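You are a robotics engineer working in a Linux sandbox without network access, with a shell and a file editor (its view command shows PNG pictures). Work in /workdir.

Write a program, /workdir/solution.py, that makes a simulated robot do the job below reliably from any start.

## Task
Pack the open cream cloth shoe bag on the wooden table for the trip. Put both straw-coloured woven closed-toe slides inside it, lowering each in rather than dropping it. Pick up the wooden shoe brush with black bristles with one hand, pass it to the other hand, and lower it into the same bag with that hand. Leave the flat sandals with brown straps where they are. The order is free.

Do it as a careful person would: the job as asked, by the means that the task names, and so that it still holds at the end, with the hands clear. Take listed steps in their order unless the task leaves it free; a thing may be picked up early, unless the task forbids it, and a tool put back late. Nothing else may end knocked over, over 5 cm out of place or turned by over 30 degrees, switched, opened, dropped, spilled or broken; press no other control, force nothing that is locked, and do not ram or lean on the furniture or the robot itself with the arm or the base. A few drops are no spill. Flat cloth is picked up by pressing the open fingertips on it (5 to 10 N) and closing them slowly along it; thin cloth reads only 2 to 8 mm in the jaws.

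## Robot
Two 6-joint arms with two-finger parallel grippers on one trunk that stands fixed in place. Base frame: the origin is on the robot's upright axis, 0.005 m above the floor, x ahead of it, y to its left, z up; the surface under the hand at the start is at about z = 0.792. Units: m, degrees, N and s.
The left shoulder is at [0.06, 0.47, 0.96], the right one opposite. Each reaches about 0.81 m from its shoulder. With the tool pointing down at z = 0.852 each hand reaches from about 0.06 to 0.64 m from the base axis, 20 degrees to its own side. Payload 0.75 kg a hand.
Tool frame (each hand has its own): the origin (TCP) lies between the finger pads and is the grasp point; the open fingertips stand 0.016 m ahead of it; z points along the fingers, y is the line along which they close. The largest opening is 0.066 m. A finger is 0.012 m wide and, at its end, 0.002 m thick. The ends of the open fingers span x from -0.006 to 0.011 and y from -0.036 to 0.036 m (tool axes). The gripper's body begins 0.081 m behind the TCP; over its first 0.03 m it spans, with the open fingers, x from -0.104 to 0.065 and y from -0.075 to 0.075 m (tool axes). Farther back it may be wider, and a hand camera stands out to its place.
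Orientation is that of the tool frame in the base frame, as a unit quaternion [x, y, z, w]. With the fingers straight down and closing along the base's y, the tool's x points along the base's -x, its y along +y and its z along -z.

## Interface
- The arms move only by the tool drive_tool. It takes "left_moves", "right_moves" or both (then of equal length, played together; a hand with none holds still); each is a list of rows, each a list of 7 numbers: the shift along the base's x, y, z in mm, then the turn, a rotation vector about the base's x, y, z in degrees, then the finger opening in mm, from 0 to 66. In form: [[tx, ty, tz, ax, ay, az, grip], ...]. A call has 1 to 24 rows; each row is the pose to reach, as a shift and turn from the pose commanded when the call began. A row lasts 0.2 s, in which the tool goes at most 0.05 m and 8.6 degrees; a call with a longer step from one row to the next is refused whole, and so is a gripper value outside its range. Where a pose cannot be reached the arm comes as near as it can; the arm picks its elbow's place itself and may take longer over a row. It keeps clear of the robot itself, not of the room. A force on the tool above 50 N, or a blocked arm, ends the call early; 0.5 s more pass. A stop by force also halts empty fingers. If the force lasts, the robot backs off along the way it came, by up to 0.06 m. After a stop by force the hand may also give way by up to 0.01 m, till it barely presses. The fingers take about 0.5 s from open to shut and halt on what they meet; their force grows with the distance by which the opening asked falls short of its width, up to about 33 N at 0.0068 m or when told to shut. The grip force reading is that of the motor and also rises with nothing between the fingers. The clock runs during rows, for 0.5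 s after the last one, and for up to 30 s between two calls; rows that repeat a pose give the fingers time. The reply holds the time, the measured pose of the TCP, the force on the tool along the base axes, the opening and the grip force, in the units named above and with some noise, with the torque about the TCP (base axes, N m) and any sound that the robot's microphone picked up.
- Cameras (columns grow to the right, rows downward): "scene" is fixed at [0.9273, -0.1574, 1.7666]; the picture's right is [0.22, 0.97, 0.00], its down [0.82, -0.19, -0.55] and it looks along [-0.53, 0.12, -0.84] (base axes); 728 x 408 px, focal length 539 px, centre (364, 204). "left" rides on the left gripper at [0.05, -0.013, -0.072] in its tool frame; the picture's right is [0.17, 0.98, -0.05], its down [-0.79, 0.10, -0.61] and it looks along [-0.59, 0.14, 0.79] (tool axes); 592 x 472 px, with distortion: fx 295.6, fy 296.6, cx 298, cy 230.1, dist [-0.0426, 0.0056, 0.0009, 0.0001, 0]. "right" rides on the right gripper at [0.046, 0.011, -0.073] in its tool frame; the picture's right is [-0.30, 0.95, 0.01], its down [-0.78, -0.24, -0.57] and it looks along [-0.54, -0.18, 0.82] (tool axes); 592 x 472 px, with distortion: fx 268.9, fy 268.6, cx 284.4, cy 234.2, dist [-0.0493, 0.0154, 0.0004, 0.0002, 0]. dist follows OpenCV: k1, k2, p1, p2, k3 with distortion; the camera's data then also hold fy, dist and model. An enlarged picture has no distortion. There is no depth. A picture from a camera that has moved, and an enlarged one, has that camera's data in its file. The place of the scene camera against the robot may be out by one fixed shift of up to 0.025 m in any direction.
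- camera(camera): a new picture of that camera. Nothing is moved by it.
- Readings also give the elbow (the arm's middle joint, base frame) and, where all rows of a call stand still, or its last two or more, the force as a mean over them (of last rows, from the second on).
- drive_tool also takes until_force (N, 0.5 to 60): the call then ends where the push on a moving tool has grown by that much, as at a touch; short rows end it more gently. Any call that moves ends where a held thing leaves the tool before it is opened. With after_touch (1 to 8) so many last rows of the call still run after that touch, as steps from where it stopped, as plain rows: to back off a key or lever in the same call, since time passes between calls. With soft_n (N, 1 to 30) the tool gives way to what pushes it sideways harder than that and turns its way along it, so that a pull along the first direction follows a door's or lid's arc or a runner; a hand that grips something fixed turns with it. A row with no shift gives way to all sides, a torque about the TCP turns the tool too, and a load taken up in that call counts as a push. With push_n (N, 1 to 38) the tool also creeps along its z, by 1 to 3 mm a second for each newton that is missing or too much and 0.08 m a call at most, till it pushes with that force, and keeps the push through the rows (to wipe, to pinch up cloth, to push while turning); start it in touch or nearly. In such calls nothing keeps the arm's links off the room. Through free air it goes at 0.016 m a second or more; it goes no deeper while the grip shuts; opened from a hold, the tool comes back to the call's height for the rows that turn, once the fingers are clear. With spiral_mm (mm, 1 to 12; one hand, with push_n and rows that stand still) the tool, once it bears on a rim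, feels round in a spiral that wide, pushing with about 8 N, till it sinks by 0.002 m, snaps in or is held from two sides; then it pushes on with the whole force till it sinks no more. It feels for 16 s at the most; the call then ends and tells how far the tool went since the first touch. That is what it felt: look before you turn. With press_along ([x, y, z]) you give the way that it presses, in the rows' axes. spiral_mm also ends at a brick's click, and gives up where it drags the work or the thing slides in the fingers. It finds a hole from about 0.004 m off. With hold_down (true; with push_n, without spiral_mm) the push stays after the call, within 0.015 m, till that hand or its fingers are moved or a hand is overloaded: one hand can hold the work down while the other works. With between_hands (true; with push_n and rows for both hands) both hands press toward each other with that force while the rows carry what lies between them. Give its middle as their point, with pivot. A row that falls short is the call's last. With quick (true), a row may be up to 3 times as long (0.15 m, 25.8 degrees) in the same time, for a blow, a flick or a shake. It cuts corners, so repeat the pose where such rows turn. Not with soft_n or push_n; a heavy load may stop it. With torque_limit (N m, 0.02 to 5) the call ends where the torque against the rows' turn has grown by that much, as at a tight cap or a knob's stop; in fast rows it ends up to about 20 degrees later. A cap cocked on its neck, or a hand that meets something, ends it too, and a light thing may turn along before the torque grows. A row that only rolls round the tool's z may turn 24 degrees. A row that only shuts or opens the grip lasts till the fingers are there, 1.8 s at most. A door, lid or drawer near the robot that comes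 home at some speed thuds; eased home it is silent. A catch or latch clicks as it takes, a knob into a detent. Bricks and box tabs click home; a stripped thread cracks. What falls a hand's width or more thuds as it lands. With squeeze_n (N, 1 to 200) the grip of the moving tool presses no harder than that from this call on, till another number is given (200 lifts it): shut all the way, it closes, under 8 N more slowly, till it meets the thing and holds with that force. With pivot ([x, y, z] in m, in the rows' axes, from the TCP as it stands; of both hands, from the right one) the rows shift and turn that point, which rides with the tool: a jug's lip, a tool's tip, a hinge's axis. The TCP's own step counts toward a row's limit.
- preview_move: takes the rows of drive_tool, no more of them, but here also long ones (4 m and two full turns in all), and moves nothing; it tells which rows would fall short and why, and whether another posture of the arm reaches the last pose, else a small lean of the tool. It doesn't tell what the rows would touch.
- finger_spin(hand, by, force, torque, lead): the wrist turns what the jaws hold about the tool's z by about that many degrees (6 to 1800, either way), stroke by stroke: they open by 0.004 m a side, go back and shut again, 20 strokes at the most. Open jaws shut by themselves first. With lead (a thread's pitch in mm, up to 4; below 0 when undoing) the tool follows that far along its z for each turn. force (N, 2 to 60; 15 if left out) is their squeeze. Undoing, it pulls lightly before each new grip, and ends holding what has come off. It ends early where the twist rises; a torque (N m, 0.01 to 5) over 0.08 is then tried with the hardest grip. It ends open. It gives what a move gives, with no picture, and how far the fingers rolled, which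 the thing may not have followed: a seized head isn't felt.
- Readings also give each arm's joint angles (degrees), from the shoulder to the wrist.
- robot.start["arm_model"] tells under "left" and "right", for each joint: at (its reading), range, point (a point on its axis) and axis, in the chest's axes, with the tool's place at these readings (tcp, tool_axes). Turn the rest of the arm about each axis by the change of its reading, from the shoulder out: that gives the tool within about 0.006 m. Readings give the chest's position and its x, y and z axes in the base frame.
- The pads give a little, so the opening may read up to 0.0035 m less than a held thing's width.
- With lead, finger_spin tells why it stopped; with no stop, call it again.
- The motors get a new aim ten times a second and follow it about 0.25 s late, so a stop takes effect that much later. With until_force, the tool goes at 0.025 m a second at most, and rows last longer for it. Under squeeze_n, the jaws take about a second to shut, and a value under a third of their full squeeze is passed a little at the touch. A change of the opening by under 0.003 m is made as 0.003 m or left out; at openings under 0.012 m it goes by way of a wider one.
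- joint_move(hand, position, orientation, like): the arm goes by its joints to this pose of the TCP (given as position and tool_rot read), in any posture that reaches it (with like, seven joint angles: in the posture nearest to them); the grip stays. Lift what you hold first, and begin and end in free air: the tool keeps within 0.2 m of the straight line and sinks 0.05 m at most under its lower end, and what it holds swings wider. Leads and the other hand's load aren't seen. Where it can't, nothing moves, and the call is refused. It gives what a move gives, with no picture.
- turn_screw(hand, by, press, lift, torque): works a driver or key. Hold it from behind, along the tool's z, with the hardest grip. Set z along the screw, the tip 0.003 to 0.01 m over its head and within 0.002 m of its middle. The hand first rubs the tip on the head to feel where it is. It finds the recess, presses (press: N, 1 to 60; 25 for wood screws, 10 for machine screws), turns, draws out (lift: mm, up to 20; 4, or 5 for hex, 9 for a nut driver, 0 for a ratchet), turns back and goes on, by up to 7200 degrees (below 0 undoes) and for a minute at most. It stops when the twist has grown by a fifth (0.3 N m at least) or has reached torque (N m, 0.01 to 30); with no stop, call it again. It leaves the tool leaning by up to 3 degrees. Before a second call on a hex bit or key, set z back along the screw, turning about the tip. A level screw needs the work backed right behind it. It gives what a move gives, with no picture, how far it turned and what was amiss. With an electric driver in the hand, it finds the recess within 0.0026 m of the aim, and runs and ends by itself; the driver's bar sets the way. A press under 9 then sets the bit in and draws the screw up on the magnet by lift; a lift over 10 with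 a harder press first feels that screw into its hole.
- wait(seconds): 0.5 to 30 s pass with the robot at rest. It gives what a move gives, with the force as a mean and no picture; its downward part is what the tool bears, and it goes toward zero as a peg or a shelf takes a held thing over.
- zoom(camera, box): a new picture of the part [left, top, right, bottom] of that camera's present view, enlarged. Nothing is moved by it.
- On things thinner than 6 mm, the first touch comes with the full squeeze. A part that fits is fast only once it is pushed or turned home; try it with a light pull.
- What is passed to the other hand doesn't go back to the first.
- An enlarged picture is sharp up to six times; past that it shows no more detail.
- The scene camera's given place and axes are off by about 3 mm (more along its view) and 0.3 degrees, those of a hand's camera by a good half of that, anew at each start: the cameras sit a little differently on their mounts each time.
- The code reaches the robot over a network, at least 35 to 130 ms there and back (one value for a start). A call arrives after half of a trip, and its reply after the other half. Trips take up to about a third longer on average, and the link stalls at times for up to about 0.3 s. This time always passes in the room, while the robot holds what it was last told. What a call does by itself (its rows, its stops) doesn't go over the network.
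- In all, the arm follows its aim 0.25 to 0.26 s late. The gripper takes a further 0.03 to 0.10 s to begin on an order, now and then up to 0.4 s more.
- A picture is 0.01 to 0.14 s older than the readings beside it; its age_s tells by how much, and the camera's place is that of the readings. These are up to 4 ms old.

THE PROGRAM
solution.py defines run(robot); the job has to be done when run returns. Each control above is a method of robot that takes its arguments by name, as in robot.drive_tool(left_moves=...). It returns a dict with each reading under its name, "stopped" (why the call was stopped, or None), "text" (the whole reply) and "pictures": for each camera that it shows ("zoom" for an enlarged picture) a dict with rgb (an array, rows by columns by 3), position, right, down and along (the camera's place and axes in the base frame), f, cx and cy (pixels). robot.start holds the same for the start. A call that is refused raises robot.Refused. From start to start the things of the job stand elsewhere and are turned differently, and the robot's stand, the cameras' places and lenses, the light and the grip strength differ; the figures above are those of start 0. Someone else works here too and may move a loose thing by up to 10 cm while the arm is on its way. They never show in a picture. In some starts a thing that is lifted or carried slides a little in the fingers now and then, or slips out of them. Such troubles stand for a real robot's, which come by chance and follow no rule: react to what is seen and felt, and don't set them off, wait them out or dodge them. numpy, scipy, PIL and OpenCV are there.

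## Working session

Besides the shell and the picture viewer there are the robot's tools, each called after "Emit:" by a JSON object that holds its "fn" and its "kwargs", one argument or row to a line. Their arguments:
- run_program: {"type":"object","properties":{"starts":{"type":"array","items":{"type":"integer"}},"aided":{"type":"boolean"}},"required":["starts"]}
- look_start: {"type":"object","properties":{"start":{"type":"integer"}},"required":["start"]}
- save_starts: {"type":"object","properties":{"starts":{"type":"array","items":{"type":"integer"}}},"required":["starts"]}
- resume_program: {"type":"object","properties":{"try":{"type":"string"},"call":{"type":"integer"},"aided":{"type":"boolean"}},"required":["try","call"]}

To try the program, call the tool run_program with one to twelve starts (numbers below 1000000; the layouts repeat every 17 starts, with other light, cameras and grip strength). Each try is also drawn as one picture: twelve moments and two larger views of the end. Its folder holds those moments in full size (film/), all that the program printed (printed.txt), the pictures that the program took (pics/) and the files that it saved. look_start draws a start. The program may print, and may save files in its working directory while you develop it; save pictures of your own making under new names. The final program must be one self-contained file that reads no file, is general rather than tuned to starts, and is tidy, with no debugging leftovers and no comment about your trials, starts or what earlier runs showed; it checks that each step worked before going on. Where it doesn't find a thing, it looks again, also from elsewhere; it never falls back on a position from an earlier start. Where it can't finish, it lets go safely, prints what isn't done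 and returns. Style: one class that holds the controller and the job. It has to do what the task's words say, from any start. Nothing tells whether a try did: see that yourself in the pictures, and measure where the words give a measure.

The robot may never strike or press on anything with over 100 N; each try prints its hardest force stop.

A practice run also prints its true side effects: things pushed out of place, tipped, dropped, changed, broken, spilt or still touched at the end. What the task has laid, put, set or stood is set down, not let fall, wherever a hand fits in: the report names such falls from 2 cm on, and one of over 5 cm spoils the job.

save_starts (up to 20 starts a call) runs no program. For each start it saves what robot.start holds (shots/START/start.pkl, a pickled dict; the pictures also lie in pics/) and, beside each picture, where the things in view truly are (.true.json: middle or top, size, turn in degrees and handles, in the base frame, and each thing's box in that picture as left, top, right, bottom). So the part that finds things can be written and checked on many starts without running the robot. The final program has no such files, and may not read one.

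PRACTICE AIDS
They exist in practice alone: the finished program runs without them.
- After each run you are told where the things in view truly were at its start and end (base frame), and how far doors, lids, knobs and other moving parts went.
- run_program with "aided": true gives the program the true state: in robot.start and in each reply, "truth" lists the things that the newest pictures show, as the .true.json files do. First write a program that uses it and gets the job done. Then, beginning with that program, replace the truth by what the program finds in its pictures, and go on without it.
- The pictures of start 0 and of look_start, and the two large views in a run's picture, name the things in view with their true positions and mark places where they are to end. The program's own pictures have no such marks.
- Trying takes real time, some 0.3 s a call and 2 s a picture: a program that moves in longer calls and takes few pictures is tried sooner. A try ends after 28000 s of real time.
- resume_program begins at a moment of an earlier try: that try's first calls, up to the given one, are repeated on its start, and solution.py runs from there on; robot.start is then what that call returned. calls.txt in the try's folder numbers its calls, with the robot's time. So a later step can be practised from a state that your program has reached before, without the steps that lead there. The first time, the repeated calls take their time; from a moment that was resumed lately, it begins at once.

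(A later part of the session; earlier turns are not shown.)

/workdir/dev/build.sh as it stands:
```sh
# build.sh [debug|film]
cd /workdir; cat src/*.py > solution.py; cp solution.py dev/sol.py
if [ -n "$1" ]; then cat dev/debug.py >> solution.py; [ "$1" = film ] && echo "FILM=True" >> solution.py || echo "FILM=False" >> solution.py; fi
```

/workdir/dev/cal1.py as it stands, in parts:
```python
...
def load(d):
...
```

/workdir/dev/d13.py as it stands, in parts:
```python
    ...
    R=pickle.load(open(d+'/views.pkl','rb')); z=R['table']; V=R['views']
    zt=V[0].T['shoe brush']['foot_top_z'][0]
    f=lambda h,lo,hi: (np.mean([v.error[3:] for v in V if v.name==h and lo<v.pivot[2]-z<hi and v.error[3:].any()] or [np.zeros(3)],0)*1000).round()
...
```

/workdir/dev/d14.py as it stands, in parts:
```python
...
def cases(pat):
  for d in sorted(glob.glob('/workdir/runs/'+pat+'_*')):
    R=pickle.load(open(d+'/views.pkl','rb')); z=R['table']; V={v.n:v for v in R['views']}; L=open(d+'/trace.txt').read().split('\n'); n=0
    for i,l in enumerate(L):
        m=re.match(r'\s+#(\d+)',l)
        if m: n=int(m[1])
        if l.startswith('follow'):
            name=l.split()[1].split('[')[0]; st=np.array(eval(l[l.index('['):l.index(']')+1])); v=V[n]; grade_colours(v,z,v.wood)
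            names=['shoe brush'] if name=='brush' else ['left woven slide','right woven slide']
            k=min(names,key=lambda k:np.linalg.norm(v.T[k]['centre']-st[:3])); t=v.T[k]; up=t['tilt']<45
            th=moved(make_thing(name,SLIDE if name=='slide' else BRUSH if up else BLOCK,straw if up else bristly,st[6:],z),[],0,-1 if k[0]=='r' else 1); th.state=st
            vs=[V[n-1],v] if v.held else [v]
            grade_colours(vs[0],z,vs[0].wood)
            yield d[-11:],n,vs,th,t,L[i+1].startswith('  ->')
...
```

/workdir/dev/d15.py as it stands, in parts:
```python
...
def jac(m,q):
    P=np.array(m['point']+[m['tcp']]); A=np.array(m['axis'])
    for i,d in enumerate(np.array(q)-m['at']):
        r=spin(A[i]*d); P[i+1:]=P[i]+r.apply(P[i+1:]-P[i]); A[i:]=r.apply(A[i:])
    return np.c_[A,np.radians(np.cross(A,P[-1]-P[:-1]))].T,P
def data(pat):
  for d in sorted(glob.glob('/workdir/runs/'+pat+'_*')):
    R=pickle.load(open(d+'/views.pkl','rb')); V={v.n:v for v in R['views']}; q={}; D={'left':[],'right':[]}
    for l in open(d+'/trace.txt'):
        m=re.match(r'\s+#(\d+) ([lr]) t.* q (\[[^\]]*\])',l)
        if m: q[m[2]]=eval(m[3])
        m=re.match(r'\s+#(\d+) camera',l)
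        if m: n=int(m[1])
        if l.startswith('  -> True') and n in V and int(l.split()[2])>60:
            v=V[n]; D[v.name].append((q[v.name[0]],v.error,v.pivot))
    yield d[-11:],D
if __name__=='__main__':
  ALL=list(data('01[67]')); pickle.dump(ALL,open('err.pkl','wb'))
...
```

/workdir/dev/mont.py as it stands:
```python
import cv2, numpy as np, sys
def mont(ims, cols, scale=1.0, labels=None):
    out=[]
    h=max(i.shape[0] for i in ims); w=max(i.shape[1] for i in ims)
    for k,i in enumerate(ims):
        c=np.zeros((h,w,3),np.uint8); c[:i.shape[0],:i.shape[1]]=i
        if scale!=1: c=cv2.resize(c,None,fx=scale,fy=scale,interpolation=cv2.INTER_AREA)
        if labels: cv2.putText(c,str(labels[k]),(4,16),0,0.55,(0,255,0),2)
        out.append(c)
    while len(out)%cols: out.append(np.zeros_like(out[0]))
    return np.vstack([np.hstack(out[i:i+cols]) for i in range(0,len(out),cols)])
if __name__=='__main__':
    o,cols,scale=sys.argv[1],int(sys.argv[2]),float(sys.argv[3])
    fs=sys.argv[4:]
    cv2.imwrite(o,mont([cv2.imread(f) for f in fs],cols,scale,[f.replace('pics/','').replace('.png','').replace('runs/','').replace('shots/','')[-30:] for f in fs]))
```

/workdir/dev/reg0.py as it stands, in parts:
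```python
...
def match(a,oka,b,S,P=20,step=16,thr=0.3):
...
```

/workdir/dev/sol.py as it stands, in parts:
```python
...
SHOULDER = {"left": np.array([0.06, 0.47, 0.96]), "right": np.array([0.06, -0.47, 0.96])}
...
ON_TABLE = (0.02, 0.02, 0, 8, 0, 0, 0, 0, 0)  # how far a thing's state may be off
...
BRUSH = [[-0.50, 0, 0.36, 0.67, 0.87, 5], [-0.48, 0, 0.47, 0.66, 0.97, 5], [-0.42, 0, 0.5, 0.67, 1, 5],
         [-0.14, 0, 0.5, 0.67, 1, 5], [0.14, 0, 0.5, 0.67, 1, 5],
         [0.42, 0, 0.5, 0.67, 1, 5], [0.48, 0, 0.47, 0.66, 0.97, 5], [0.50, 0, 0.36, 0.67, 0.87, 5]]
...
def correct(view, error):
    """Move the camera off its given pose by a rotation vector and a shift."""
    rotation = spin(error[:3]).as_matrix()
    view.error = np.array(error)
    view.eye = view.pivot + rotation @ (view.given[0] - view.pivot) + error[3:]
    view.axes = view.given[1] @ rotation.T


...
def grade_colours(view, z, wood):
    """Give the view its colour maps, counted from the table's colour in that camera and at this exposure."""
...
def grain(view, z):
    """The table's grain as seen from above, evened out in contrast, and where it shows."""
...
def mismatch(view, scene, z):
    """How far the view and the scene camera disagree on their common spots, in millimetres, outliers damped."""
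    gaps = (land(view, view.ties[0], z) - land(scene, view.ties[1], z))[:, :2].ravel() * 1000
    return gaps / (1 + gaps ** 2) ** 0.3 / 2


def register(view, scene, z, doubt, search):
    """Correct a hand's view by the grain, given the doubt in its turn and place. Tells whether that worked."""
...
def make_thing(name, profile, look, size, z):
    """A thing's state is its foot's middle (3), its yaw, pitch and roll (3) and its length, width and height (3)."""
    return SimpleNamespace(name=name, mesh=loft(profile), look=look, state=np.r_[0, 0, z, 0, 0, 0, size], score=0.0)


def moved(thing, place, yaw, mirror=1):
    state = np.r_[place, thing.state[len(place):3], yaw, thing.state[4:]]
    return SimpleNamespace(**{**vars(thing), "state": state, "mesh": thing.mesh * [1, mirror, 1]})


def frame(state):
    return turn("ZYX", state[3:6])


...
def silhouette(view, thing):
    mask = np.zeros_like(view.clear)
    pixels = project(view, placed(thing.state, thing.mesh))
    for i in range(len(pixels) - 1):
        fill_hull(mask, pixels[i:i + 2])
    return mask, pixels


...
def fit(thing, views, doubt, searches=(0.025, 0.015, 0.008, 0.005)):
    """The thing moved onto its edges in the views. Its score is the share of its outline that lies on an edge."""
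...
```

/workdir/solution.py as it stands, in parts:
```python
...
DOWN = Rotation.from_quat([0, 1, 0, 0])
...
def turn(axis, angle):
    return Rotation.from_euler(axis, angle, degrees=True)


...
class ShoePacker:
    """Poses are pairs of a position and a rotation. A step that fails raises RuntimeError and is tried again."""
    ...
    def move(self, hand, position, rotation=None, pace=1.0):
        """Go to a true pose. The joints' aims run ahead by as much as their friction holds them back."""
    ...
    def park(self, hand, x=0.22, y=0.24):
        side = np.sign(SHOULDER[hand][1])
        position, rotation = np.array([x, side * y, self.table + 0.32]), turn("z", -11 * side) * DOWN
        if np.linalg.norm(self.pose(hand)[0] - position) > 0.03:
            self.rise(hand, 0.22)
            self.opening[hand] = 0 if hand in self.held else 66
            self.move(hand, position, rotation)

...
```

```bash
cd /workdir/dev && nproc && cat > d16.py <<'E'
from d15 import *
from multiprocessing import Pool
cv2.setNumThreads(1)
def loadrun(d):
    R=pickle.load(open(d+'/views.pkl','rb')); V={v.n:v for v in R['views']}; q={}
    for l in open(d+'/trace.txt'):
        m=re.match(r'\s+#(\d+) ([lr]) t.* q (\[[^\]]*\])',l)
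        if m: q[m[2]]=eval(m[3])
        m=re.match(r'\s+#(\d+) camera',l)
        if m and int(m[1]) in V:
            v=V[int(m[1])]; grade_colours(v,R['table'],v.wood)
            if v.name!='scene': v.q=np.array(q[v.name[0]]); v.J=jac(AM[v.name],v.q)[0]
    return R['views'],R['table'],R['bag']
def cal2(views,scene,z,slack=(.2,.0015)):
    doubt=np.repeat([[0.25,0.02]]+[slack]*len(views),3,axis=1); OD=np.array([.8,.5,0,.7,2.5,1.5,2.5])
    def residuals(x):
        off=dict(zip(SHOULDER,x[1:15].reshape(2,7)*OD))
        for view,e in zip([scene]+views,x[15:].reshape(-1,6)*doubt): correct(view,e+(view.J@off[view.name] if view is not scene else 0))
        return np.concatenate([x[1:]]+[mismatch(v,scene,z+x[0]/100) for v in views])
    x=least_squares(residuals,np.zeros(15+doubt.size),max_nfev=25).x; residuals(x); z+=x[0]/100
    scene.grain=sum(grain(v,z) for v in [scene]+views)
    return z,dict(zip(SHOULDER,x[1:15].reshape(2,7)*OD))
def job(d):
    V,z0,_=loadrun(d); zt=V[0].T['shoe brush']['foot_top_z'][0]; sc=V[0]; sc.bare=(sc.gold<.2)&(sc.light>-1); out=d[-11:]+f' was {1000*(z0-zt):.0f}'
    H=[]
    for v in V:
        if v.name!='scene' and v.error[3:].any() and all(abs(v.q-u.q).max()>12 or u.name!=v.name for u in H): H.append(v)
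    z=z0
    for lo in (.25,.15,0):
        use=[v for v in H if v.pivot[2]-z>lo and not v.name in v.held]
        sc.grain=sum(grain(v,z) for v in [sc]+[v for v in H if v.pivot[2]-z>.25])
        for it in range(2):
            ok=[v for v in use if register(v,sc,z,(1.2,.006),.025)]
            z,off=cal2(ok,sc,z)
        r=np.array([v.error-v.J@off[v.name] for v in ok])*[1,1,1,1e3,1e3,1e3]
        for v in H:
            if not any(v is u for u in ok): correct(v,v.J@off[v.name])
        t=sc.T['shoe brush']; b=moved(make_thing('brush',BRUSH,straw,t['size'],z),t['centre'][:2],t['yaw']); b=fit(b,V[:3],ON_TABLE)
        out+=f' | n{len(ok)} z {1000*(z-zt):.0f} brush {(b.state[:2]-t["centre"][:2])*1000} rms {np.sqrt((r[:,:3]**2).mean()):.2f} {np.sqrt((r[:,3:]**2).mean()):.1f}'
    return out
if __name__=='__main__':
    for o in Pool(4).imap(job,sorted(glob.glob('/workdir/runs/01[67]_*'))): print(o,flush=True)
E
OMP_NUM_THREADS=1 timeout 570 python d16.py
```

```text
2
/016_start1 was 6 | n10 z -1 brush [0.4 0.6] rms 0.11 1.0 | n12 z -0 brush [0.3 0.8] rms 0.12 1.0 | n14 z 0 brush [0.7 1.1] rms 0.14 1.0
/016_start8 was 1 | n5 z 1 brush [-1.5 -1.1] rms 0.08 0.9 | n8 z -0 brush [ 0.9 -3.5] rms 0.10 0.8 | n11 z 1 brush [ 0.2 -3.9] rms 0.12 1.0
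/016_start9 was 0 | n4 z 4 brush [1.5 2.4] rms 0.12 0.9 | n8 z 4 brush [ 3.  -0.6] rms 0.10 0.8 | n10 z 3 brush [3.1 0.1] rms 0.11 1.0
017_start10 was -3 | n4 z 5 brush [-2.5 -4.6] rms 0.10 0.8 | n10 z 3 brush [-1.7 -0.4] rms 0.10 0.9 | n15 z 3 brush [-1.7  0.3] rms 0.10 0.8
017_start11 was 11 | n4 z 2 brush [-8.2  4.8] rms 0.11 0.7 | n7 z 3 brush [-7.4  4.3] rms 0.14 1.2 | n10 z 3 brush [-7.1  4.2] rms 0.13 1.1
017_start12 was -6 | n4 z 3 brush [ 9.  -0.4] rms 0.07 0.6 | n6 z 3 brush [ 9.5 -2.5] rms 0.14 0.8 | n10 z 4 brush [ 8.9 -1.8] rms 0.15 1.2
017_start13 was -4 | n4 z -2 brush [2.8 2. ] rms 0.03 0.9 | n7 z -2 brush [ 1.  -0.4] rms 0.19 1.0 | n12 z -1 brush [ 0.6 -1.6] rms 0.17 1.1
017_start15 was -3 | n3 z -1 brush [-1.5  3.1] rms 0.05 0.8 | n5 z -1 brush [-2.9  1.6] rms 0.09 0.8 | n6 z -1 brush [-2.9  1.8] rms 0.09 0.9
017_start16 was -1 | n7 z -1 brush [0.8 4.5] rms 0.09 0.5 | n10 z -2 brush [1.3 4.5] rms 0.08 0.7 | n12 z -1 brush [0.9 4.5] rms 0.07 0.9
/017_start2 was -11 | n4 z -7 brush [-0.1 -3. ] rms 0.31 2.2 | n6 z -6 brush [-0.2 -2.8] rms 0.31 2.0 | n12 z -1 brush [-1.5 -2.2] rms 0.24 2.0
/017_start3 was 1 | n6 z 1 brush [-6.8  4.8] rms 0.10 1.2 | n11 z -1 brush [-5.   6.6] rms 0.10 1.2 | n16 z -0 brush [-5.5  6.4] rms 0.12 1.5
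/017_start4 was -3 | n4 z 3 brush [-2.9 -7.2] rms 0.13 0.6 | n6 z 2 brush [ 0.9 -6. ] rms 0.17 1.1 | n12 z 3 brush [ 0.5 -2.7] rms 0.18 1.3
/017_start5 was -3 | n4 z -3 brush [4.8 3.2] rms 0.09 0.9 | n6 z -3 brush [2.9 2.4] rms 0.11 1.0 | n10 z -0 brush [ 1.  -0.1] rms 0.13 1.0
/017_start6 was 0 | n4 z 2 brush [ 0.3 -0. ] rms 0.18 0.8 | n6 z 2 brush [ 0.5 -1.1] rms 0.16 0.8 | n10 z 0 brush [ 1.3 -1.6] rms 0.16 0.9
/017_start7 was 2 | n4 z -4 brush [-1.6  2.8] rms 0.10 0.9 | n7 z -3 brush [-3.3  2.8] rms 0.13 0.7 | n10 z -1 brush [-3.8  2.7] rms 0.12 0.8
```

```bash
cd /workdir && python dev/tr.py 017_start7 28 75 m | cut -c1-175; python dev/tr.py 017_start15 108 130 m | cut -c1-175
```

```text
#28 l t 42.1 [0.2156 0.2413 1.0411] F [7.4 -11.5 7.0] gap 0.066 q [54 -17 0 111 2 84 45] 
#29 r t 43.3 [0.4445 -0.1255 1.0012] F [-11.0 -14.4 -3.2] gap 0.066 q [53 23 0 75 -33 73 -104] 
#30 r t 47.8 [0.3033 -0.1946 1.0324] F [9.5 12.6 2.8] gap 0.066 q [55 -1 0 98 -13 79 -10] 
#31 r t 51.2 [0.2222 -0.2351 1.0503] F [9.5 11.4 4.2] gap 0.066 q [56 -15 0 107 0 86 45] 
pack_slide 0 2 
search slide 2 -> slide[0.225 0.142 0.721 94 0 0] s0.99 slide[0.327 -0.064 0.721 173 0 0] s0.95 
pick right 
#35 r t 61.0 [0.2357 0.0454 0.888] F [-4.8 -18.2 1.1] gap 0.066 q [73 33 0 76 -7 58 -12] 
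follow -> slide[0.226 0.144 0.721 94 0 0] s1.00 
#37 r t 62.9 [0.2496 0.1037 0.8269] F [-6.2 -25.2 1.6] gap 0.066 q [74 49 0 58 -8 57 -12] 
follow -> slide[0.225 0.145 0.721 94 0 0] s1.00 
close_on right 
#39 r t 65.1 [0.2518 0.1288 0.787] F [-6.7 -25.0 3.1] gap 0.042 q [74 59 0 48 -8 58 -11] 
#40 r t 66.3 [0.2547 0.1308 0.7765] F [-9.6 -29.8 3.8] gap 0.042 q [74 61 0 46 -7 58 -11]   SHORT 
#41 r t 67.8 [0.2563 0.1312 0.7795] F [-4.2 -13.6 8.1] gap 0.0 q [74 61 0 46 -8 58 -10] 
recover 
#42 l t 69.0 [0.2156 0.2414 1.0411] F [7.3 -11.1 5.8] gap 0.066 q [54 -17 0 111 2 84 45] 
#43 r t 70.3 [0.2561 0.1305 0.7758] F [-9.3 -30.7 3.9] gap 0.025 q [74 61 0 45 -8 59 -11] 
#44 r t 73.1 [0.2552 0.1269 0.9133] F [0.8 -2.8 -15.1] gap 0.025 q [74 51 0 40 -8 73 -13] 
#45 r t 74.1 [0.2561 0.1259 0.9201] F [-8.2 -33.6 -4.1] gap 0.066 q [74 49 0 41 -7 72 -12] STOP row 3 (right hand): the force on the tool passed its limit at 
hardest at 50 N | stopped in row 3 (right hand): the force on the tool passed its limit at 50 N (the readings are from after the stop) (hand on the other arm); the commanded p
recover 
#46 l t 75.2 [0.216 0.2449 1.0485] F [0.6 2.7 -1.5] gap 0.0651 q [54 -18 0 111 2 84 45] 
#47 r t 76.4 [0.2562 0.1262 0.9201] F [-8.6 -33.0 -3.2] gap 0.066 q [74 50 0 41 -7 72 -12] 
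#48 r t 77.7 [0.2587 0.1238 0.9288] F [-5.0 -22.1 -11.6] gap 0.066 q [74 50 0 39 -8 74 -14] 
#49 r t 81.9 [0.2204 -0.2257 1.0627] F [5.6 12.9 4.7] gap 0.066 q [60 -13 0 104 -4 88 52] 
pack_slide 2 2 
search slide 2 
#50 cam s right [0.231 0.148 0.75]93/0 -> slide[0.227 0.144 0.721 94 0 0] s0.99 slide[0.327 -0.064 0.721 172 0 0] s0.92 
pick right 
#53 r t 91.8 [0.2319 0.0466 0.8875] F [-4.0 -18.8 0.1] gap 0.066 q [74 33 0 75 -7 58 -11] 
follow -> slide[0.227 0.146 0.721 94 0 0] s1.00 
#55 r t 93.7 [0.2513 0.1053 0.8267] F [-6.2 -23.8 2.1] gap 0.066 q [74 50 0 58 -8 58 -11] 
follow -> slide[0.227 0.146 0.721 94 0 0] s1.00 
close_on right 
#57 r t 95.7 [0.2547 0.1295 0.7863] F [-8.1 -30.6 3.5] gap 0.042 q [74 60 0 47 -7 59 -11] 
#58 r t 96.9 [0.256 0.1322 0.775] F [-7.7 -25.8 4.5] gap 0.042 q [74 62 0 44 -7 59 -11]   SHORT 
#59 r t 98.2 [0.2564 0.1323 0.7747] F [-10.5 -31.6 3.6] gap 0.005 q [74 62 0 44 -7 59 -11] 
#60 r t 100.8 [0.2556 0.1343 0.906] F [-0.2 -0.3 -12.3] gap 0.0048 q [74 52 0 38 -7 72 -13] 
#61 r t 104.5 [0.3569 -0.1179 0.939] F [13.0 17.0 -2.1] gap 0.0048 q [49 12 0 101 4 49 -41] 
carry right [ 0.355 -0.121  0.881] . 
#62 r t 105.8 [0.3848 -0.1369 0.938] F [-12.5 -11.8 -5.0] gap 0.0048 q [46 13 0 98 0 52 -40] -> slide[0.355 -0.119 0.884 91 -1 -1] s1.00 
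inspect_slide 
#63 l t 109.8 [0.2775 0.2364 1.0354] F [1.6 -0.8 8.1] gap 0.066 q [28 -25 0 129 41 54 -67] 
#64 cam l right [0.365 -0.117 0.904]79/16 
follow -> slide[0.367 -0.133 0.874 79 13 -8] s0.81 
carry right [ 0.596 -0.171  0.858] . . 
#66 r t 113.4 [0.6171 -0.0905 0.9431] F [-32.5 -12.8 -5.1] gap 0.004 q [24 54 0 36 39 64 -80] -> slide[0.595 -0.056 0.891 90 -18 -7] s0.81 
carry right [ 0.596 -0.179  0.78 ] . . 
#67 r t 115.3 [0.622 -0.11 0.8767] F [-33.3 -10.5 -0.5] gap 0.004 q [20 61 0 39 53 65 -92] -> slide[0.593 -0.07 0.832 91 -25 -1] s0.81 
carry right [ 0.597 -0.235  0.753] . . 
#68 r t 117.3 [0.6222 -0.1603 0.837] F [32.3 9.7 -10.3] gap 0.004 q [16 61 0 46 52 66 -98] -> slide[0.591 -0.122 0.791 90 -23 1] s0.81 
carry right [ 0.601 -0.24   0.744] . . 
#69 r t 119.2 [0.6254 -0.1503 0.8335] F [-31.3 -12.1 2.8] gap 0.004 q [20 62 0 40 38 65 -90] -> slide[0.598 -0.122 0.779 93 -12 -3] s0.81 
carry right [ 0.62  -0.24   0.721] . . 
#70 r t 122.0 [0.6358 -0.1367 0.7911] F [-12.5 -6.4 4.5] gap 0.0036 q [24 64 0 39 23 55 -83] -> slide[0.618 -0.12 0.729 91 0 -11] s0.81 
let_go right 
#71 r t 123.3 [0.6369 -0.1362 0.792] F [-31.1 -15.3 3.9] gap 0.0236 q [25 65 0 39 22 56 -83] 
#72 r t 125.9 [0.626 -0.1655 0.864] F [18.6 10.2 -5.1] gap 0.0236 q [22 53 0 48 23 60 -83] -> slide[0.618 -0.12 0.729 91 0 -11] s0.81 
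check_packed 
#73 r t 127.2 [0.6304 -0.1643 0.9266] F [-3.8 -1.3 -8.9] gap 0.0236 q [22 52 0 38 20 69 -79] 
#74 r t 131.6 [0.4478 -0.1192 1.0199] F [9.5 10.4 -1.6] gap 0.0658 q [52 22 0 72 -29 72 -111] 
#75 cam r right [0.613 -0.118 0.751]95/0 
-> slide[0.402 -0.011 0.784 234 0 0] s0.85 
pick right 
#111 r t 213.9 [0.3848 -0.0333 0.9962] F [-12.5 -13.9 -3.0] gap 0.066 q [51 28 0 63 7 74 138] 
#112 r t 216.5 [0.4397 0.0377 0.9593] F [-10.1 -11.1 -0.4] gap 0.066 q [50 49 0 35 10 76 172] 
follow -> slide[0.401 -0.012 0.784 233 0 0] s0.94 
#114 r t 218.8 [0.4044 0.0289 0.8993] F [-6.4 -9.4 0.9] gap 0.066 q [52 51 0 41 10 78 171] 
follow -> slide[0.402 -0.013 0.784 234 0 0] s0.72 
close_on right 
#116 r t 224.1 [0.4032 0.03 0.8967] F [-18.7 -24.1 -2.8] gap 0.042 q [52 52 0 40 10 79 156] 
#117 r t 228.7 [0.4024 0.0307 0.8923] F [-13.8 -18.5 -3.4] gap 0.042 q [52 53 0 38 10 80 112] 
#118 r t 233.3 [0.4012 0.0287 0.8881] F [-5.3 -8.1 2.2] gap 0.042 q [52 54 0 36 10 82 48] 
#119 r t 238.0 [0.3988 0.0253 0.8777] F [-18.6 -23.9 -1.5] gap 0.042 q [53 55 0 36 9 83 -25] 
#120 r t 242.6 [0.396 0.023 0.8666] F [-17.0 -22.2 -3.5] gap 0.042 q [53 56 0 37 9 83 -94] 
#121 r t 247.2 [0.3937 0.0221 0.863] F [5.7 7.5 3.7] gap 0.042 q [53 56 0 37 9 83 -145] 
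#122 r t 251.8 [0.3925 0.0216 0.8603] F [-14.1 -19.3 0.1] gap 0.042 q [53 57 0 37 9 84 -170] 
#123 r t 253.7 [0.393 0.0215 0.8602] F [4.0 4.8 4.2] gap 0.042 q [53 57 0 37 9 84 -171] 
#124 r t 255.7 [0.3891 0.0174 0.8236] F [-13.3 -19.6 2.2] gap 0.042 q [53 58 0 40 9 80 -172] 
#125 r t 257.1 [0.3854 0.0197 0.8224] F [-14.1 -17.4 2.0] gap 0.0058 q [53 59 0 40 10 80 -172] 
#126 r t 258.7 [0.3857 0.0129 0.825] F [-16.9 -22.7 -3.6] gap 0.0056 q [53 58 0 42 10 80 -172] STOP row 5 (right hand): the force on the tool passed its limi 
]] | stops so far: 1 the hardest at 50 N | stopped in row 5 (right hand): the force on the tool passed its limit at 50 N (the readings are from after the stop); the commanded 
recover 
#127 l t 259.9 [0.2184 0.2408 1.1165] F [1.3 -1.8 2.7] gap 0.066 q [56 -15 0 95 -1 99 44] 
lay_on_table right -> [0.4   0.    0.784] 
#128 r t 261.6 [0.382 0.0078 0.8253] F [7.7 9.9 -0.7] gap 0.0056 q [53 56 0 44 10 80 -172] STOP row 6 (right hand): the force on the tool passed its limit at 
]] | stops so far: 2 the hardest at 50 N | stopped in row 6 (right hand): the force on the tool passed its limit at 50 N (the readings are from after the stop); the commanded 
recover 
#129 l t 262.8 [0.2184 0.2408 1.1165] F [0.8 -1.8 2.4] gap 0.066 q [56 -15 0 95 -1 99 44] 
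lay_on_table right -> [0.4   0.    0.784] 
#130 r t 265.6 [0.3884 0.0123 0.978] F [22.0 28.1 1.0] gap 0.0056 q [52 46 0 34 10 91 -170] 
```

View /workdir/runs/017_start7/film.png

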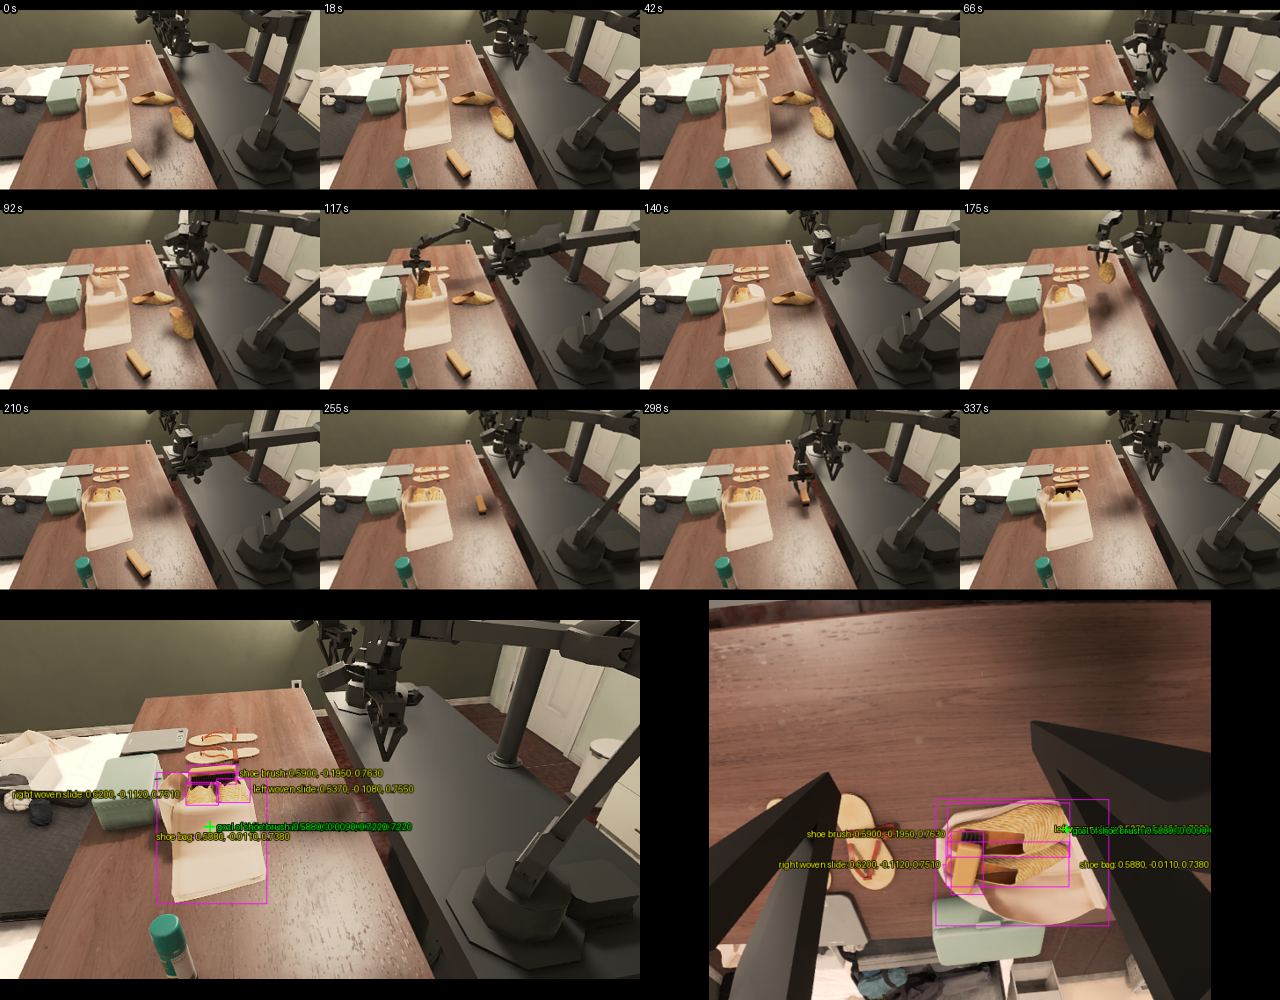

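```bash
cd /workdir && python dev/tr.py 017_start15 130 145 m | grep "#" | cut -c1-125; cd dev; cat > bagpics.py <<'E'
"""bagpics.py pattern [which] : in-bag views"""
from shape import *
ims=[];lab=[]
for d in sorted(glob.glob('/workdir/runs/'+sys.argv[1])):
    R=pickle.load(open(d+'/views.pkl','rb')); z=R['table']; bag=R['bag']
    V=[v for v in R['views'] if v.name=='right' and np.linalg.norm(v.pivot-bag[:3]-[-.13,-.01,.29])<.07]
    for v in (V if len(sys.argv)<3 else V[-1:]): ims.append(v.rgb[:330,:520,::-1]); lab.append(d.split('_')[-1]+f' {v.n}')
cv2.imwrite('/tmp/a.jpg',mont(ims,4,.7,lab))
E
python bagpics.py 017_start7; cp /tmp/a.jpg /tmp/b.jpg; python bagpics.py '017_*' last
```

```text
#130 r t 265.6 [0.3884 0.0123 0.978] F [22.0 28.1 1.0] gap 0.0056 q [52 46 0 34 10 91 -170] 
#131 r t 267.1 [0.3957 -0.002 0.9814] F [23.3 28.7 2.7] gap 0.0056 q [51 42 0 41 11 87 -171] 
#132 r t 271.7 [0.4092 -0.0095 0.9865] F [-17.5 -27.0 -12.5] gap 0.0054 q [55 48 0 30 -6 96 -90] 
#133 r t 273.9 [0.4156 -0.0138 0.9831] F [-6.7 -10.3 -4.3] gap 0.0054 q [56 56 0 15 -13 105 -55]   SHORT -> slide[0.387 -0.01
#134 r t 275.6 [0.4164 -0.0192 0.9154] F [-1.2 -2.3 -4.6] gap 0.0054 q [56 56 0 28 -12 98 -51] STOP row 4 (right hand): the f
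#135 l t 276.8 [0.2184 0.2408 1.1165] F [1.7 -1.5 2.0] gap 0.066 q [56 -15 0 95 -1 99 44] 
#136 r t 278.0 [0.4114 -0.0236 0.8948] F [-13.7 -19.3 -7.6] gap 0.0054 q [56 55 0 33 -12 96 -51] STOP row 3 (right hand): the
#137 l t 279.2 [0.2184 0.2408 1.1165] F [1.1 -0.4 2.1] gap 0.066 q [56 -15 0 95 -1 99 44] 
#138 r t 280.6 [0.4087 -0.025 0.8932] F [-15.0 -22.4 -7.6] gap 0.0054 q [56 55 0 34 -12 95 -51] STOP row 4 (right hand): the 
#139 l t 281.8 [0.2184 0.2408 1.1165] F [0.0 -1.1 3.0] gap 0.066 q [56 -15 0 95 -1 99 44] 
#140 r t 283.1 [0.4065 -0.0274 0.8833] F [-17.6 -25.8 -6.5] gap 0.0054 q [56 55 0 36 -12 94 -50] STOP row 4 (right hand): the
#141 l t 284.3 [0.2184 0.2408 1.1165] F [1.0 -1.4 4.2] gap 0.066 q [56 -15 0 95 -1 99 44] 
#142 r t 285.8 [0.4034 -0.0317 0.8728] F [7.8 12.6 -0.4] gap 0.0054 q [56 55 0 39 -13 93 -50] STOP row 5 (right hand): the fo
```

View /tmp/b.jpg

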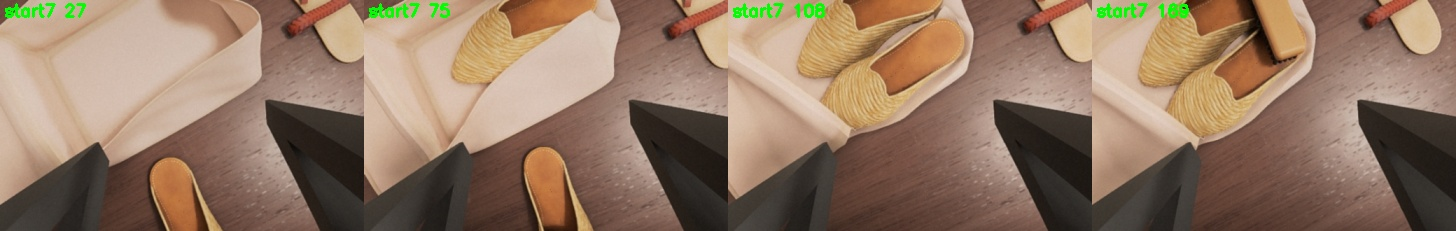

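View /tmp/a.jpg

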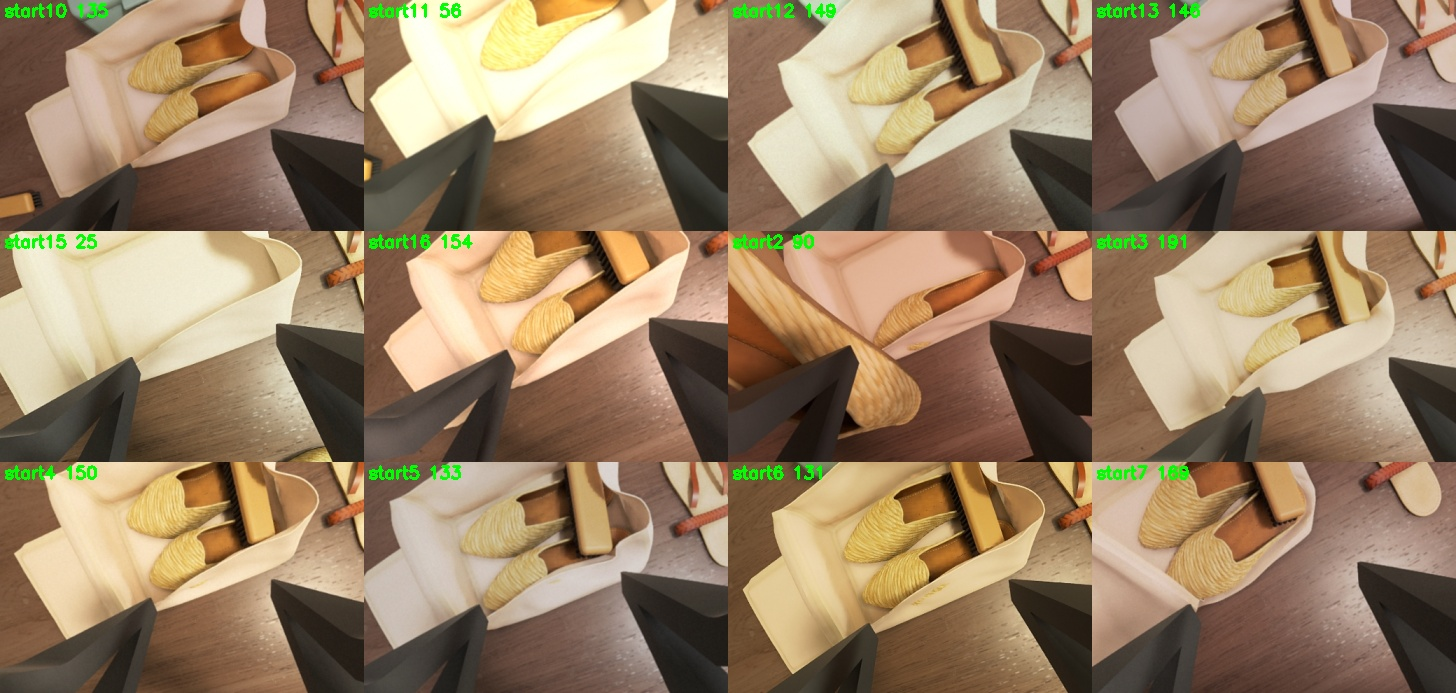

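```bash
cd /workdir && sh dev/build.sh && cat >> solution.py <<'E'
def run(robot):
    j=ShoePacker(robot); j.park('left',.22,.45)
    def at(r,z=0.93):
        h=z+.2-.96; return SHOULDER['right']*[1,1,0]+turn('z',45).apply([np.sqrt(r*r-h*h),0,z])
    def go(r0,r1,n):
        d=(at(r1)-at(r0))*1000
        o=j.now=robot.drive_tool(right_moves=[[*map(float,d*(1-np.cos(np.pi*k/n))/2),0,0,0,66] for k in range(1,n+1)])
        print(f' {r0}->{r1} n{n} F {np.linalg.norm(o["right_contact_force"]):.0f} q{o["right_joint angles"][3]:.0f}',(o['stopped'] or '')[:17],end=';')
        return o['stopped']
    for r in(.57,.58,.59):
        for n in(24,12,6,3):
            try: j.move('right',at(r-.02),DOWN,pace=.3)
            except RuntimeError: print('x',end='')
            go(r-.02,r,n) or go(r,r-.02,n)
            print()
E
```

```text
(no output)
```

Emit:
{"fn": "run_program", "kwargs": {
  "starts": [15],
  "aided": true
}}

```text
start 15: the program ran to its end; ended at 99 s after 39 calls; force stops 0; side effects: slide l lies mostly off the cloth; slide r lies mostly off the cloth; shoe brush lies mostly off the cloth; picture: runs/018_start15/film.png
truly, at the start (base frame, m): left woven slide middle [0.297, -0.325, 0.82], turned -94.0 degrees; shoe bag middle [0.677, -0.18, 0.822]; right woven slide middle [0.403, -0.014, 0.82], turned -127.0 degrees; shoe brush middle [0.596, 0.25, 0.807], turned 146.0 degrees
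truly, at the end (base frame, m): left woven slide middle [0.297, -0.325, 0.82], turned -94.0 degrees; shoe bag middle [0.677, -0.18, 0.822]; right woven slide middle [0.403, -0.014, 0.82], turned -127.0 degrees; shoe brush middle [0.596, 0.25, 0.807], turned 146.0 degrees
 0.5499999999999999->0.57 n24 F 25 q53 ; 0.57->0.5499999999999999 n24 F 27 q62 ;
 0.5499999999999999->0.57 n12 F 27 q51 ; 0.57->0.5499999999999999 n12 F 27 q60 ;
 0.5499999999999999->0.57 n6 F 24 q55 ; 0.57->0.5499999999999999 n6 F 27 q63 ;
 0.5499999999999999->0.57 n3 F 26 q50 ; 0.57->0.5499999999999999 n3 F 27 q59 ;
 0.5599999999999999->0.58 n24 F 28 q47 ; 0.58->0.5599999999999999 n24 F 28 q57 ;
 0.5599999999999999->0.58 n12 F 18 q45 ; 0.58->0.5599999999999999 n12 F 28 q56 ;
 0.5599999999999999->0.58 n6 F 26 q49 ; 0.58->0.5599999999999999 n6 F 29 q58 ;
 0.5599999999999999->0.58 n3 F 29 q43 ; 0.58->0.5599999999999999 n3 F 30 q53 ;
 0.57->0.59 n24 F 30 q42 ; 0.59->0.57 n24 F 30 q53 ;
 0.57->0.59 n12 F 30 q38 ; 0.59->0.57 n12 F 26 q50 ;
 0.57->0.59 n6 F 29 q42 ; 0.59->0.57 n6 F 30 q54 ;
 0.57->0.59 n3 F 30 q35 ; 0.59->0.57 n3 F 32 q48 ;
```

```bash
cd /workdir && sh dev/build.sh && cat >> solution.py <<'E'
def run(robot):
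    def go(d,n):
        d=np.array(d)
        o=robot.drive_tool(right_moves=[[*map(float,d*(1-np.cos(np.pi*k/n))/2),0,0,0,0] for k in range(1,n+1)])
        print(f' {d.round()} n{n} F {o["right_contact_force"]} q{o["right_joint angles"][3]:.0f}',(o['stopped'] or '')[:17])
        return np.array(o['right_position'])
    p0=p=np.array(robot.start['right_position'])
    for n in(24,16,10,7):
        p=go((p0+[0,0,.13]-p)*1000,n); p=go((p0+[0,0,.02]-p)*1000,n)
E
```

```text
(no output)
```

Emit:
{"fn": "resume_program", "kwargs": {
  "try": "017_start15",
  "call": 125,
  "aided": true
}}

```text
start 15: the program ran to its end; ended at 278 s after 8 calls; force stops 1, the hardest at 50 N; side effects: slide r is still touched; slide l lies mostly off the cloth; slide r lies mostly off the cloth; shoe brush lies mostly off the cloth; picture: runs/019_start15/film.png
truly, at the start (base frame, m): left woven slide middle [0.297, -0.325, 0.82], turned -94.0 degrees; shoe bag middle [0.677, -0.18, 0.822]; right woven slide middle [0.403, -0.014, 0.82], turned -127.0 degrees; shoe brush middle [0.596, 0.25, 0.807], turned 146.0 degrees
truly, at the end (base frame, m): left woven slide middle [0.297, -0.325, 0.82], turned -94.0 degrees; shoe bag middle [0.677, -0.18, 0.822]; right woven slide middle [0.394, -0.021, 0.843], turned -135.0 degrees; shoe brush middle [0.596, 0.25, 0.807], turned 146.0 degrees
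truly, parts that move: wash case lid turns from 0 (shut) to 110 (open) degrees: -0 at the start, -0 to -0 on the way, -0 at the end
 [  0.   0. 130.] n24 F [-8.1, -10.2, -3.6] q15 
 [ -1.   3. -74.] n24 F [16.8, 21.3, -4.7] q36 
 [  2.   4. 126.] n16 F [-7.8, -10.7, -2.5] q16 
 [ -2.   1. -65.] n16 F [7.2, 8.5, -0.8] q26 stopped in row 8 
 [  4.   6. 109.] n10 F [-7.8, -9.8, -0.8] q15 
 [  2.   4. -29.] n10 F [2.8, 4.6, -0.9] q18 
 [  1.   2. 112.] n7 F [-4.7, -7.2, -0.3] q14 
 [  1.   2. -14.] n7 F [-0.3, 0.2, 0.3] q14
```

```bash
cd /workdir/dev && cat > d17.py <<'E'
"""recalibrate recorded runs with joint offsets -> runs/*/cal2.pkl"""
from d16 import *
def job(d):
    V,z,_=loadrun(d); sc=V[0]; sc.bare=(sc.gold<.2)&(sc.light>-1); H=[]
    for v in V:
        if v.name!='scene' and v.error[3:].any() and all(abs(v.q-u.q).max()>12 or u.name!=v.name for u in H): H.append(v)
    sc.grain=sum(grain(v,z) for v in [sc]+[v for v in H if v.pivot[2]-z>.25])
    for it in range(2): z,off=cal2([v for v in H if v.pivot[2]-z>.15 and v.name not in v.held and register(v,sc,z,(1.2,.006),.025)],sc,z)
    pickle.dump((z,{v.n:(sc.error if v.name=='scene' else v.J@off[v.name]) for v in V}),open(d+'/cal2.pkl','wb'))
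if __name__=='__main__':
    Pool(2).map(job,sorted(glob.glob('/workdir/runs/01[67]_*')))
    from d14 import cases
    C=[]
    for d,n,vs,th,t,ok in cases('01[67]'):
        z,E=pickle.load(open(glob.glob('/workdir/runs/'+d.strip('/'))[0]+'/cal2.pkl','rb'))
        W=[]
        for v in vs:
            correct(v,E[v.n]); W.append(SimpleNamespace(**{k:x for k,x in vars(v).items() if k not in('light','red','yellow','gold','bare')}))
        C.append((d,n,W,th,t,ok,z))
    pickle.dump(C,open('follow.pkl','wb')); print(len(C))
E
OMP_NUM_THREADS=1 python d17.py
cat > d18.py <<'E'
from d16 import *
def own(view,thing):
    mask=silhouette(view,thing)[0]
    cells=tuple(np.clip(a*k+16,0,31).astype(int) for a,k in((view.light,6),(view.red,40),(view.yellow,30)))
    around=cv2.dilate(mask,np.ones((61,61),np.uint8))-mask
    flat=np.ravel_multi_index(cells,(32,)*3)
    from scipy.ndimage import gaussian_filter
    f,b=(gaussian_filter(np.bincount(flat[m*view.clear>0],minlength=32**3).reshape(32,32,32)/max((m*view.clear).sum(),1),.7) for m in(mask,around))
    return (0.3*f/(f+b+1e-5)).astype(np.float32)[cells]
def job(c):
    d,n,vs,th,t,ok,z=c
    for v in vs: grade_colours(v,z,v.wood)
    th.state[:4]=*t['centre'][:2],z,t['yaw']; base=th.look; out=[]
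    rs=np.random.RandomState(n)
    for k in range(4):
        a=rs.uniform(0,6.28); r=.004 if k<1 else rs.uniform(.02,.08)
        g=moved(th,th.state[:2]+[r*np.cos(a),r*np.sin(a)],t['yaw']+rs.randn()*2); row=[]
        for look in(base,lambda v:own(v,g),lambda v:own(v,g)*.7+base(v)*.7):
            g.look=look; f=fit(g,vs,ON_TABLE); row+=[f.score,np.linalg.norm(f.state[:2]-th.state[:2])*1000]
        out.append(row)
    return out
if __name__=='__main__':
    C=[c for c in pickle.load(open('follow.pkl','rb')) if len(c[2])==1]
    O=np.array(Pool(2).map(job,C)); np.set_printoptions(precision=2); pickle.dump(O,open('/tmp/O.pkl','wb'))
    for k,name in enumerate(('base','own','mix')):
        s,e=O[:,0,2*k],O[:,0,2*k+1]; print(name,'still: score',np.percentile(s,[0,2,5,10,50]),'err',np.percentile(e,[50,90,98,100]))
        s,e=O[:,1:,2*k].ravel(),O[:,1:,2*k+1].ravel(); print('   moved: followed',(e<12).mean().round(2),'wrong scores',np.percentile(s[e>12],[50,80,90,95,99]))
E
OMP_NUM_THREADS=1 timeout 400 python d18.py
```

```text
191
base still: score [0.43 0.46 0.51 0.64 0.93] err [ 5.22 10.01 12.65 41.81]
   moved: followed 0.41 wrong scores [0.3  0.49 0.62 0.69 0.8 ]
own still: score [0.49 0.58 0.66 0.73 0.94] err [ 3.96  9.18 11.11 15.91]
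   moved: followed 0.18 wrong scores [0.41 0.57 0.63 0.72 0.82]
mix still: score [0.42 0.57 0.73 0.82 0.99] err [ 4.28  9.71 12.77 41.49]
   moved: followed 0.34 wrong scores [0.36 0.55 0.64 0.77 0.91]
```

```bash
cd /workdir/dev && cat > d19.py <<'E'
from d18 import *
def job(p):
    (d,n,v1,th,t,ok,z),(_,n2,v2,_,t2,_,_)=p
    for v in v1+v2: grade_colours(v,z,v.wood)
    th.state[:4]=*t['centre'][:2],z,t['yaw']; base=th.look; out=[]
    def F(g,vs,*a):
        g.look=lambda v:own(v,g)*.8+base(v)*.5; return fit(g,vs,ON_TABLE,*a)
    a=F(th,v1); rs=np.random.RandomState(n)
    for k in range(7):
        w=rs.uniform(0,6.28); r=0 if k<1 else rs.uniform(.025,.09)
        g=moved(a,a.state[:2]+[r*np.cos(w),r*np.sin(w)],a.state[3]); row=[]
        for S in((.025,.015,.008,.005),(.012,.008,.005)):
            f=F(g,v2,S); row+=[f.score,*abs(frame(g.state).inv().apply(f.state[:3]-g.state[:3])[:2])*1000,abs(f.state[3]-g.state[3])]
        out.append(row)
    return out
if __name__=='__main__':
    C=[c for c in pickle.load(open('follow.pkl','rb')) if len(c[2])==1]
    P=[(a,b) for a,b in zip(C,C[1:]) if a[0]==b[0] and b[1]-a[1]==2 and np.allclose(a[4]['centre'],b[4]['centre'],atol=.002)]
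    O=np.array(Pool(2).map(job,P)); np.set_printoptions(precision=2); print(len(P))
    for k in(0,4):
        print(np.percentile(O[:,0,k:k+4],[0,3,50,90,97,100],axis=0).T)
        ok=(O[...,k]>.45)&(O[...,k+1]<12)&(O[...,k+2]<7)&(O[...,k+3]<5); print('pass still',ok[:,0].mean(),'moved',ok[:,1:].mean(),[(P[i][1][0],P[i][1][1],O[i,0,k:k+4]) for i in np.where(~ok[:,0])[0]])
E
OMP_NUM_THREADS=1 timeout 500 python d19.py
```

```text
70
[[0.65 0.7  1.   1.   1.   1.  ]
 [0.   0.08 1.26 4.47 5.82 7.58]
 [0.   0.02 0.33 1.05 1.52 2.8 ]
 [0.   0.01 0.22 0.89 1.11 1.8 ]]
pass still 1.0 moved 0.02619047619047619 []
[[0.68 0.7  1.   1.   1.   1.  ]
 [0.01 0.04 1.39 4.94 5.88 7.62]
 [0.   0.03 0.33 0.99 1.55 2.8 ]
 [0.   0.   0.23 0.98 1.18 1.54]]
pass still 1.0 moved 0.05238095238095238 []
```

```bash
cd /workdir/dev && cat > d20.py <<'E'
import json,glob,numpy as np,collections
from sol import *
for d in sorted(glob.glob('/workdir/shots/*'),key=lambda s:int(s.split('/')[-1])):
    T={}
    for f in glob.glob(d+'/**/*.true.json',recursive=True):
        j=json.load(open(f)); j=j if isinstance(j,list) else j.get('things',j)
        for t in j: T[t['name']+str(t.get('centre'))]=t
    G={t['name']:t for t in T.values()}; z=G['shoe brush']['foot_top_z'][0]; b=G['shoe bag']['centre']
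    o=[]
    for t in T.values():
        n=t['name']
        if any(k in n for k in('sandal','slide','shoe b','wash case','lid','button')) or 'size' not in t: continue
        c=np.array(t['centre']); dist=lambda k:np.linalg.norm(c[:2]-G[k]['centre'][:2]) if k in G else 9
        o.append(f"{n.split()[0][:6]}({c[0]:.2f},{c[1]:.2f},h{t['foot_top_z'][1]-z:.2f}) s{min(dist('left woven slide'),dist('right woven slide')):.2f} b{dist('shoe brush'):.2f}") if t['foot_top_z'][1]-z>.06 else None
    print(d.split('/')[-1],'; '.join(o))
E
python d20.py
```

```text
0 
1 
2 deodor(0.64,0.47,h0.15) s0.43 b0.19
3 
4 
5 
6 
7 
8 
9 
10 
11 
12 
13 
14 
15 
16 
17 
18 
19 
```

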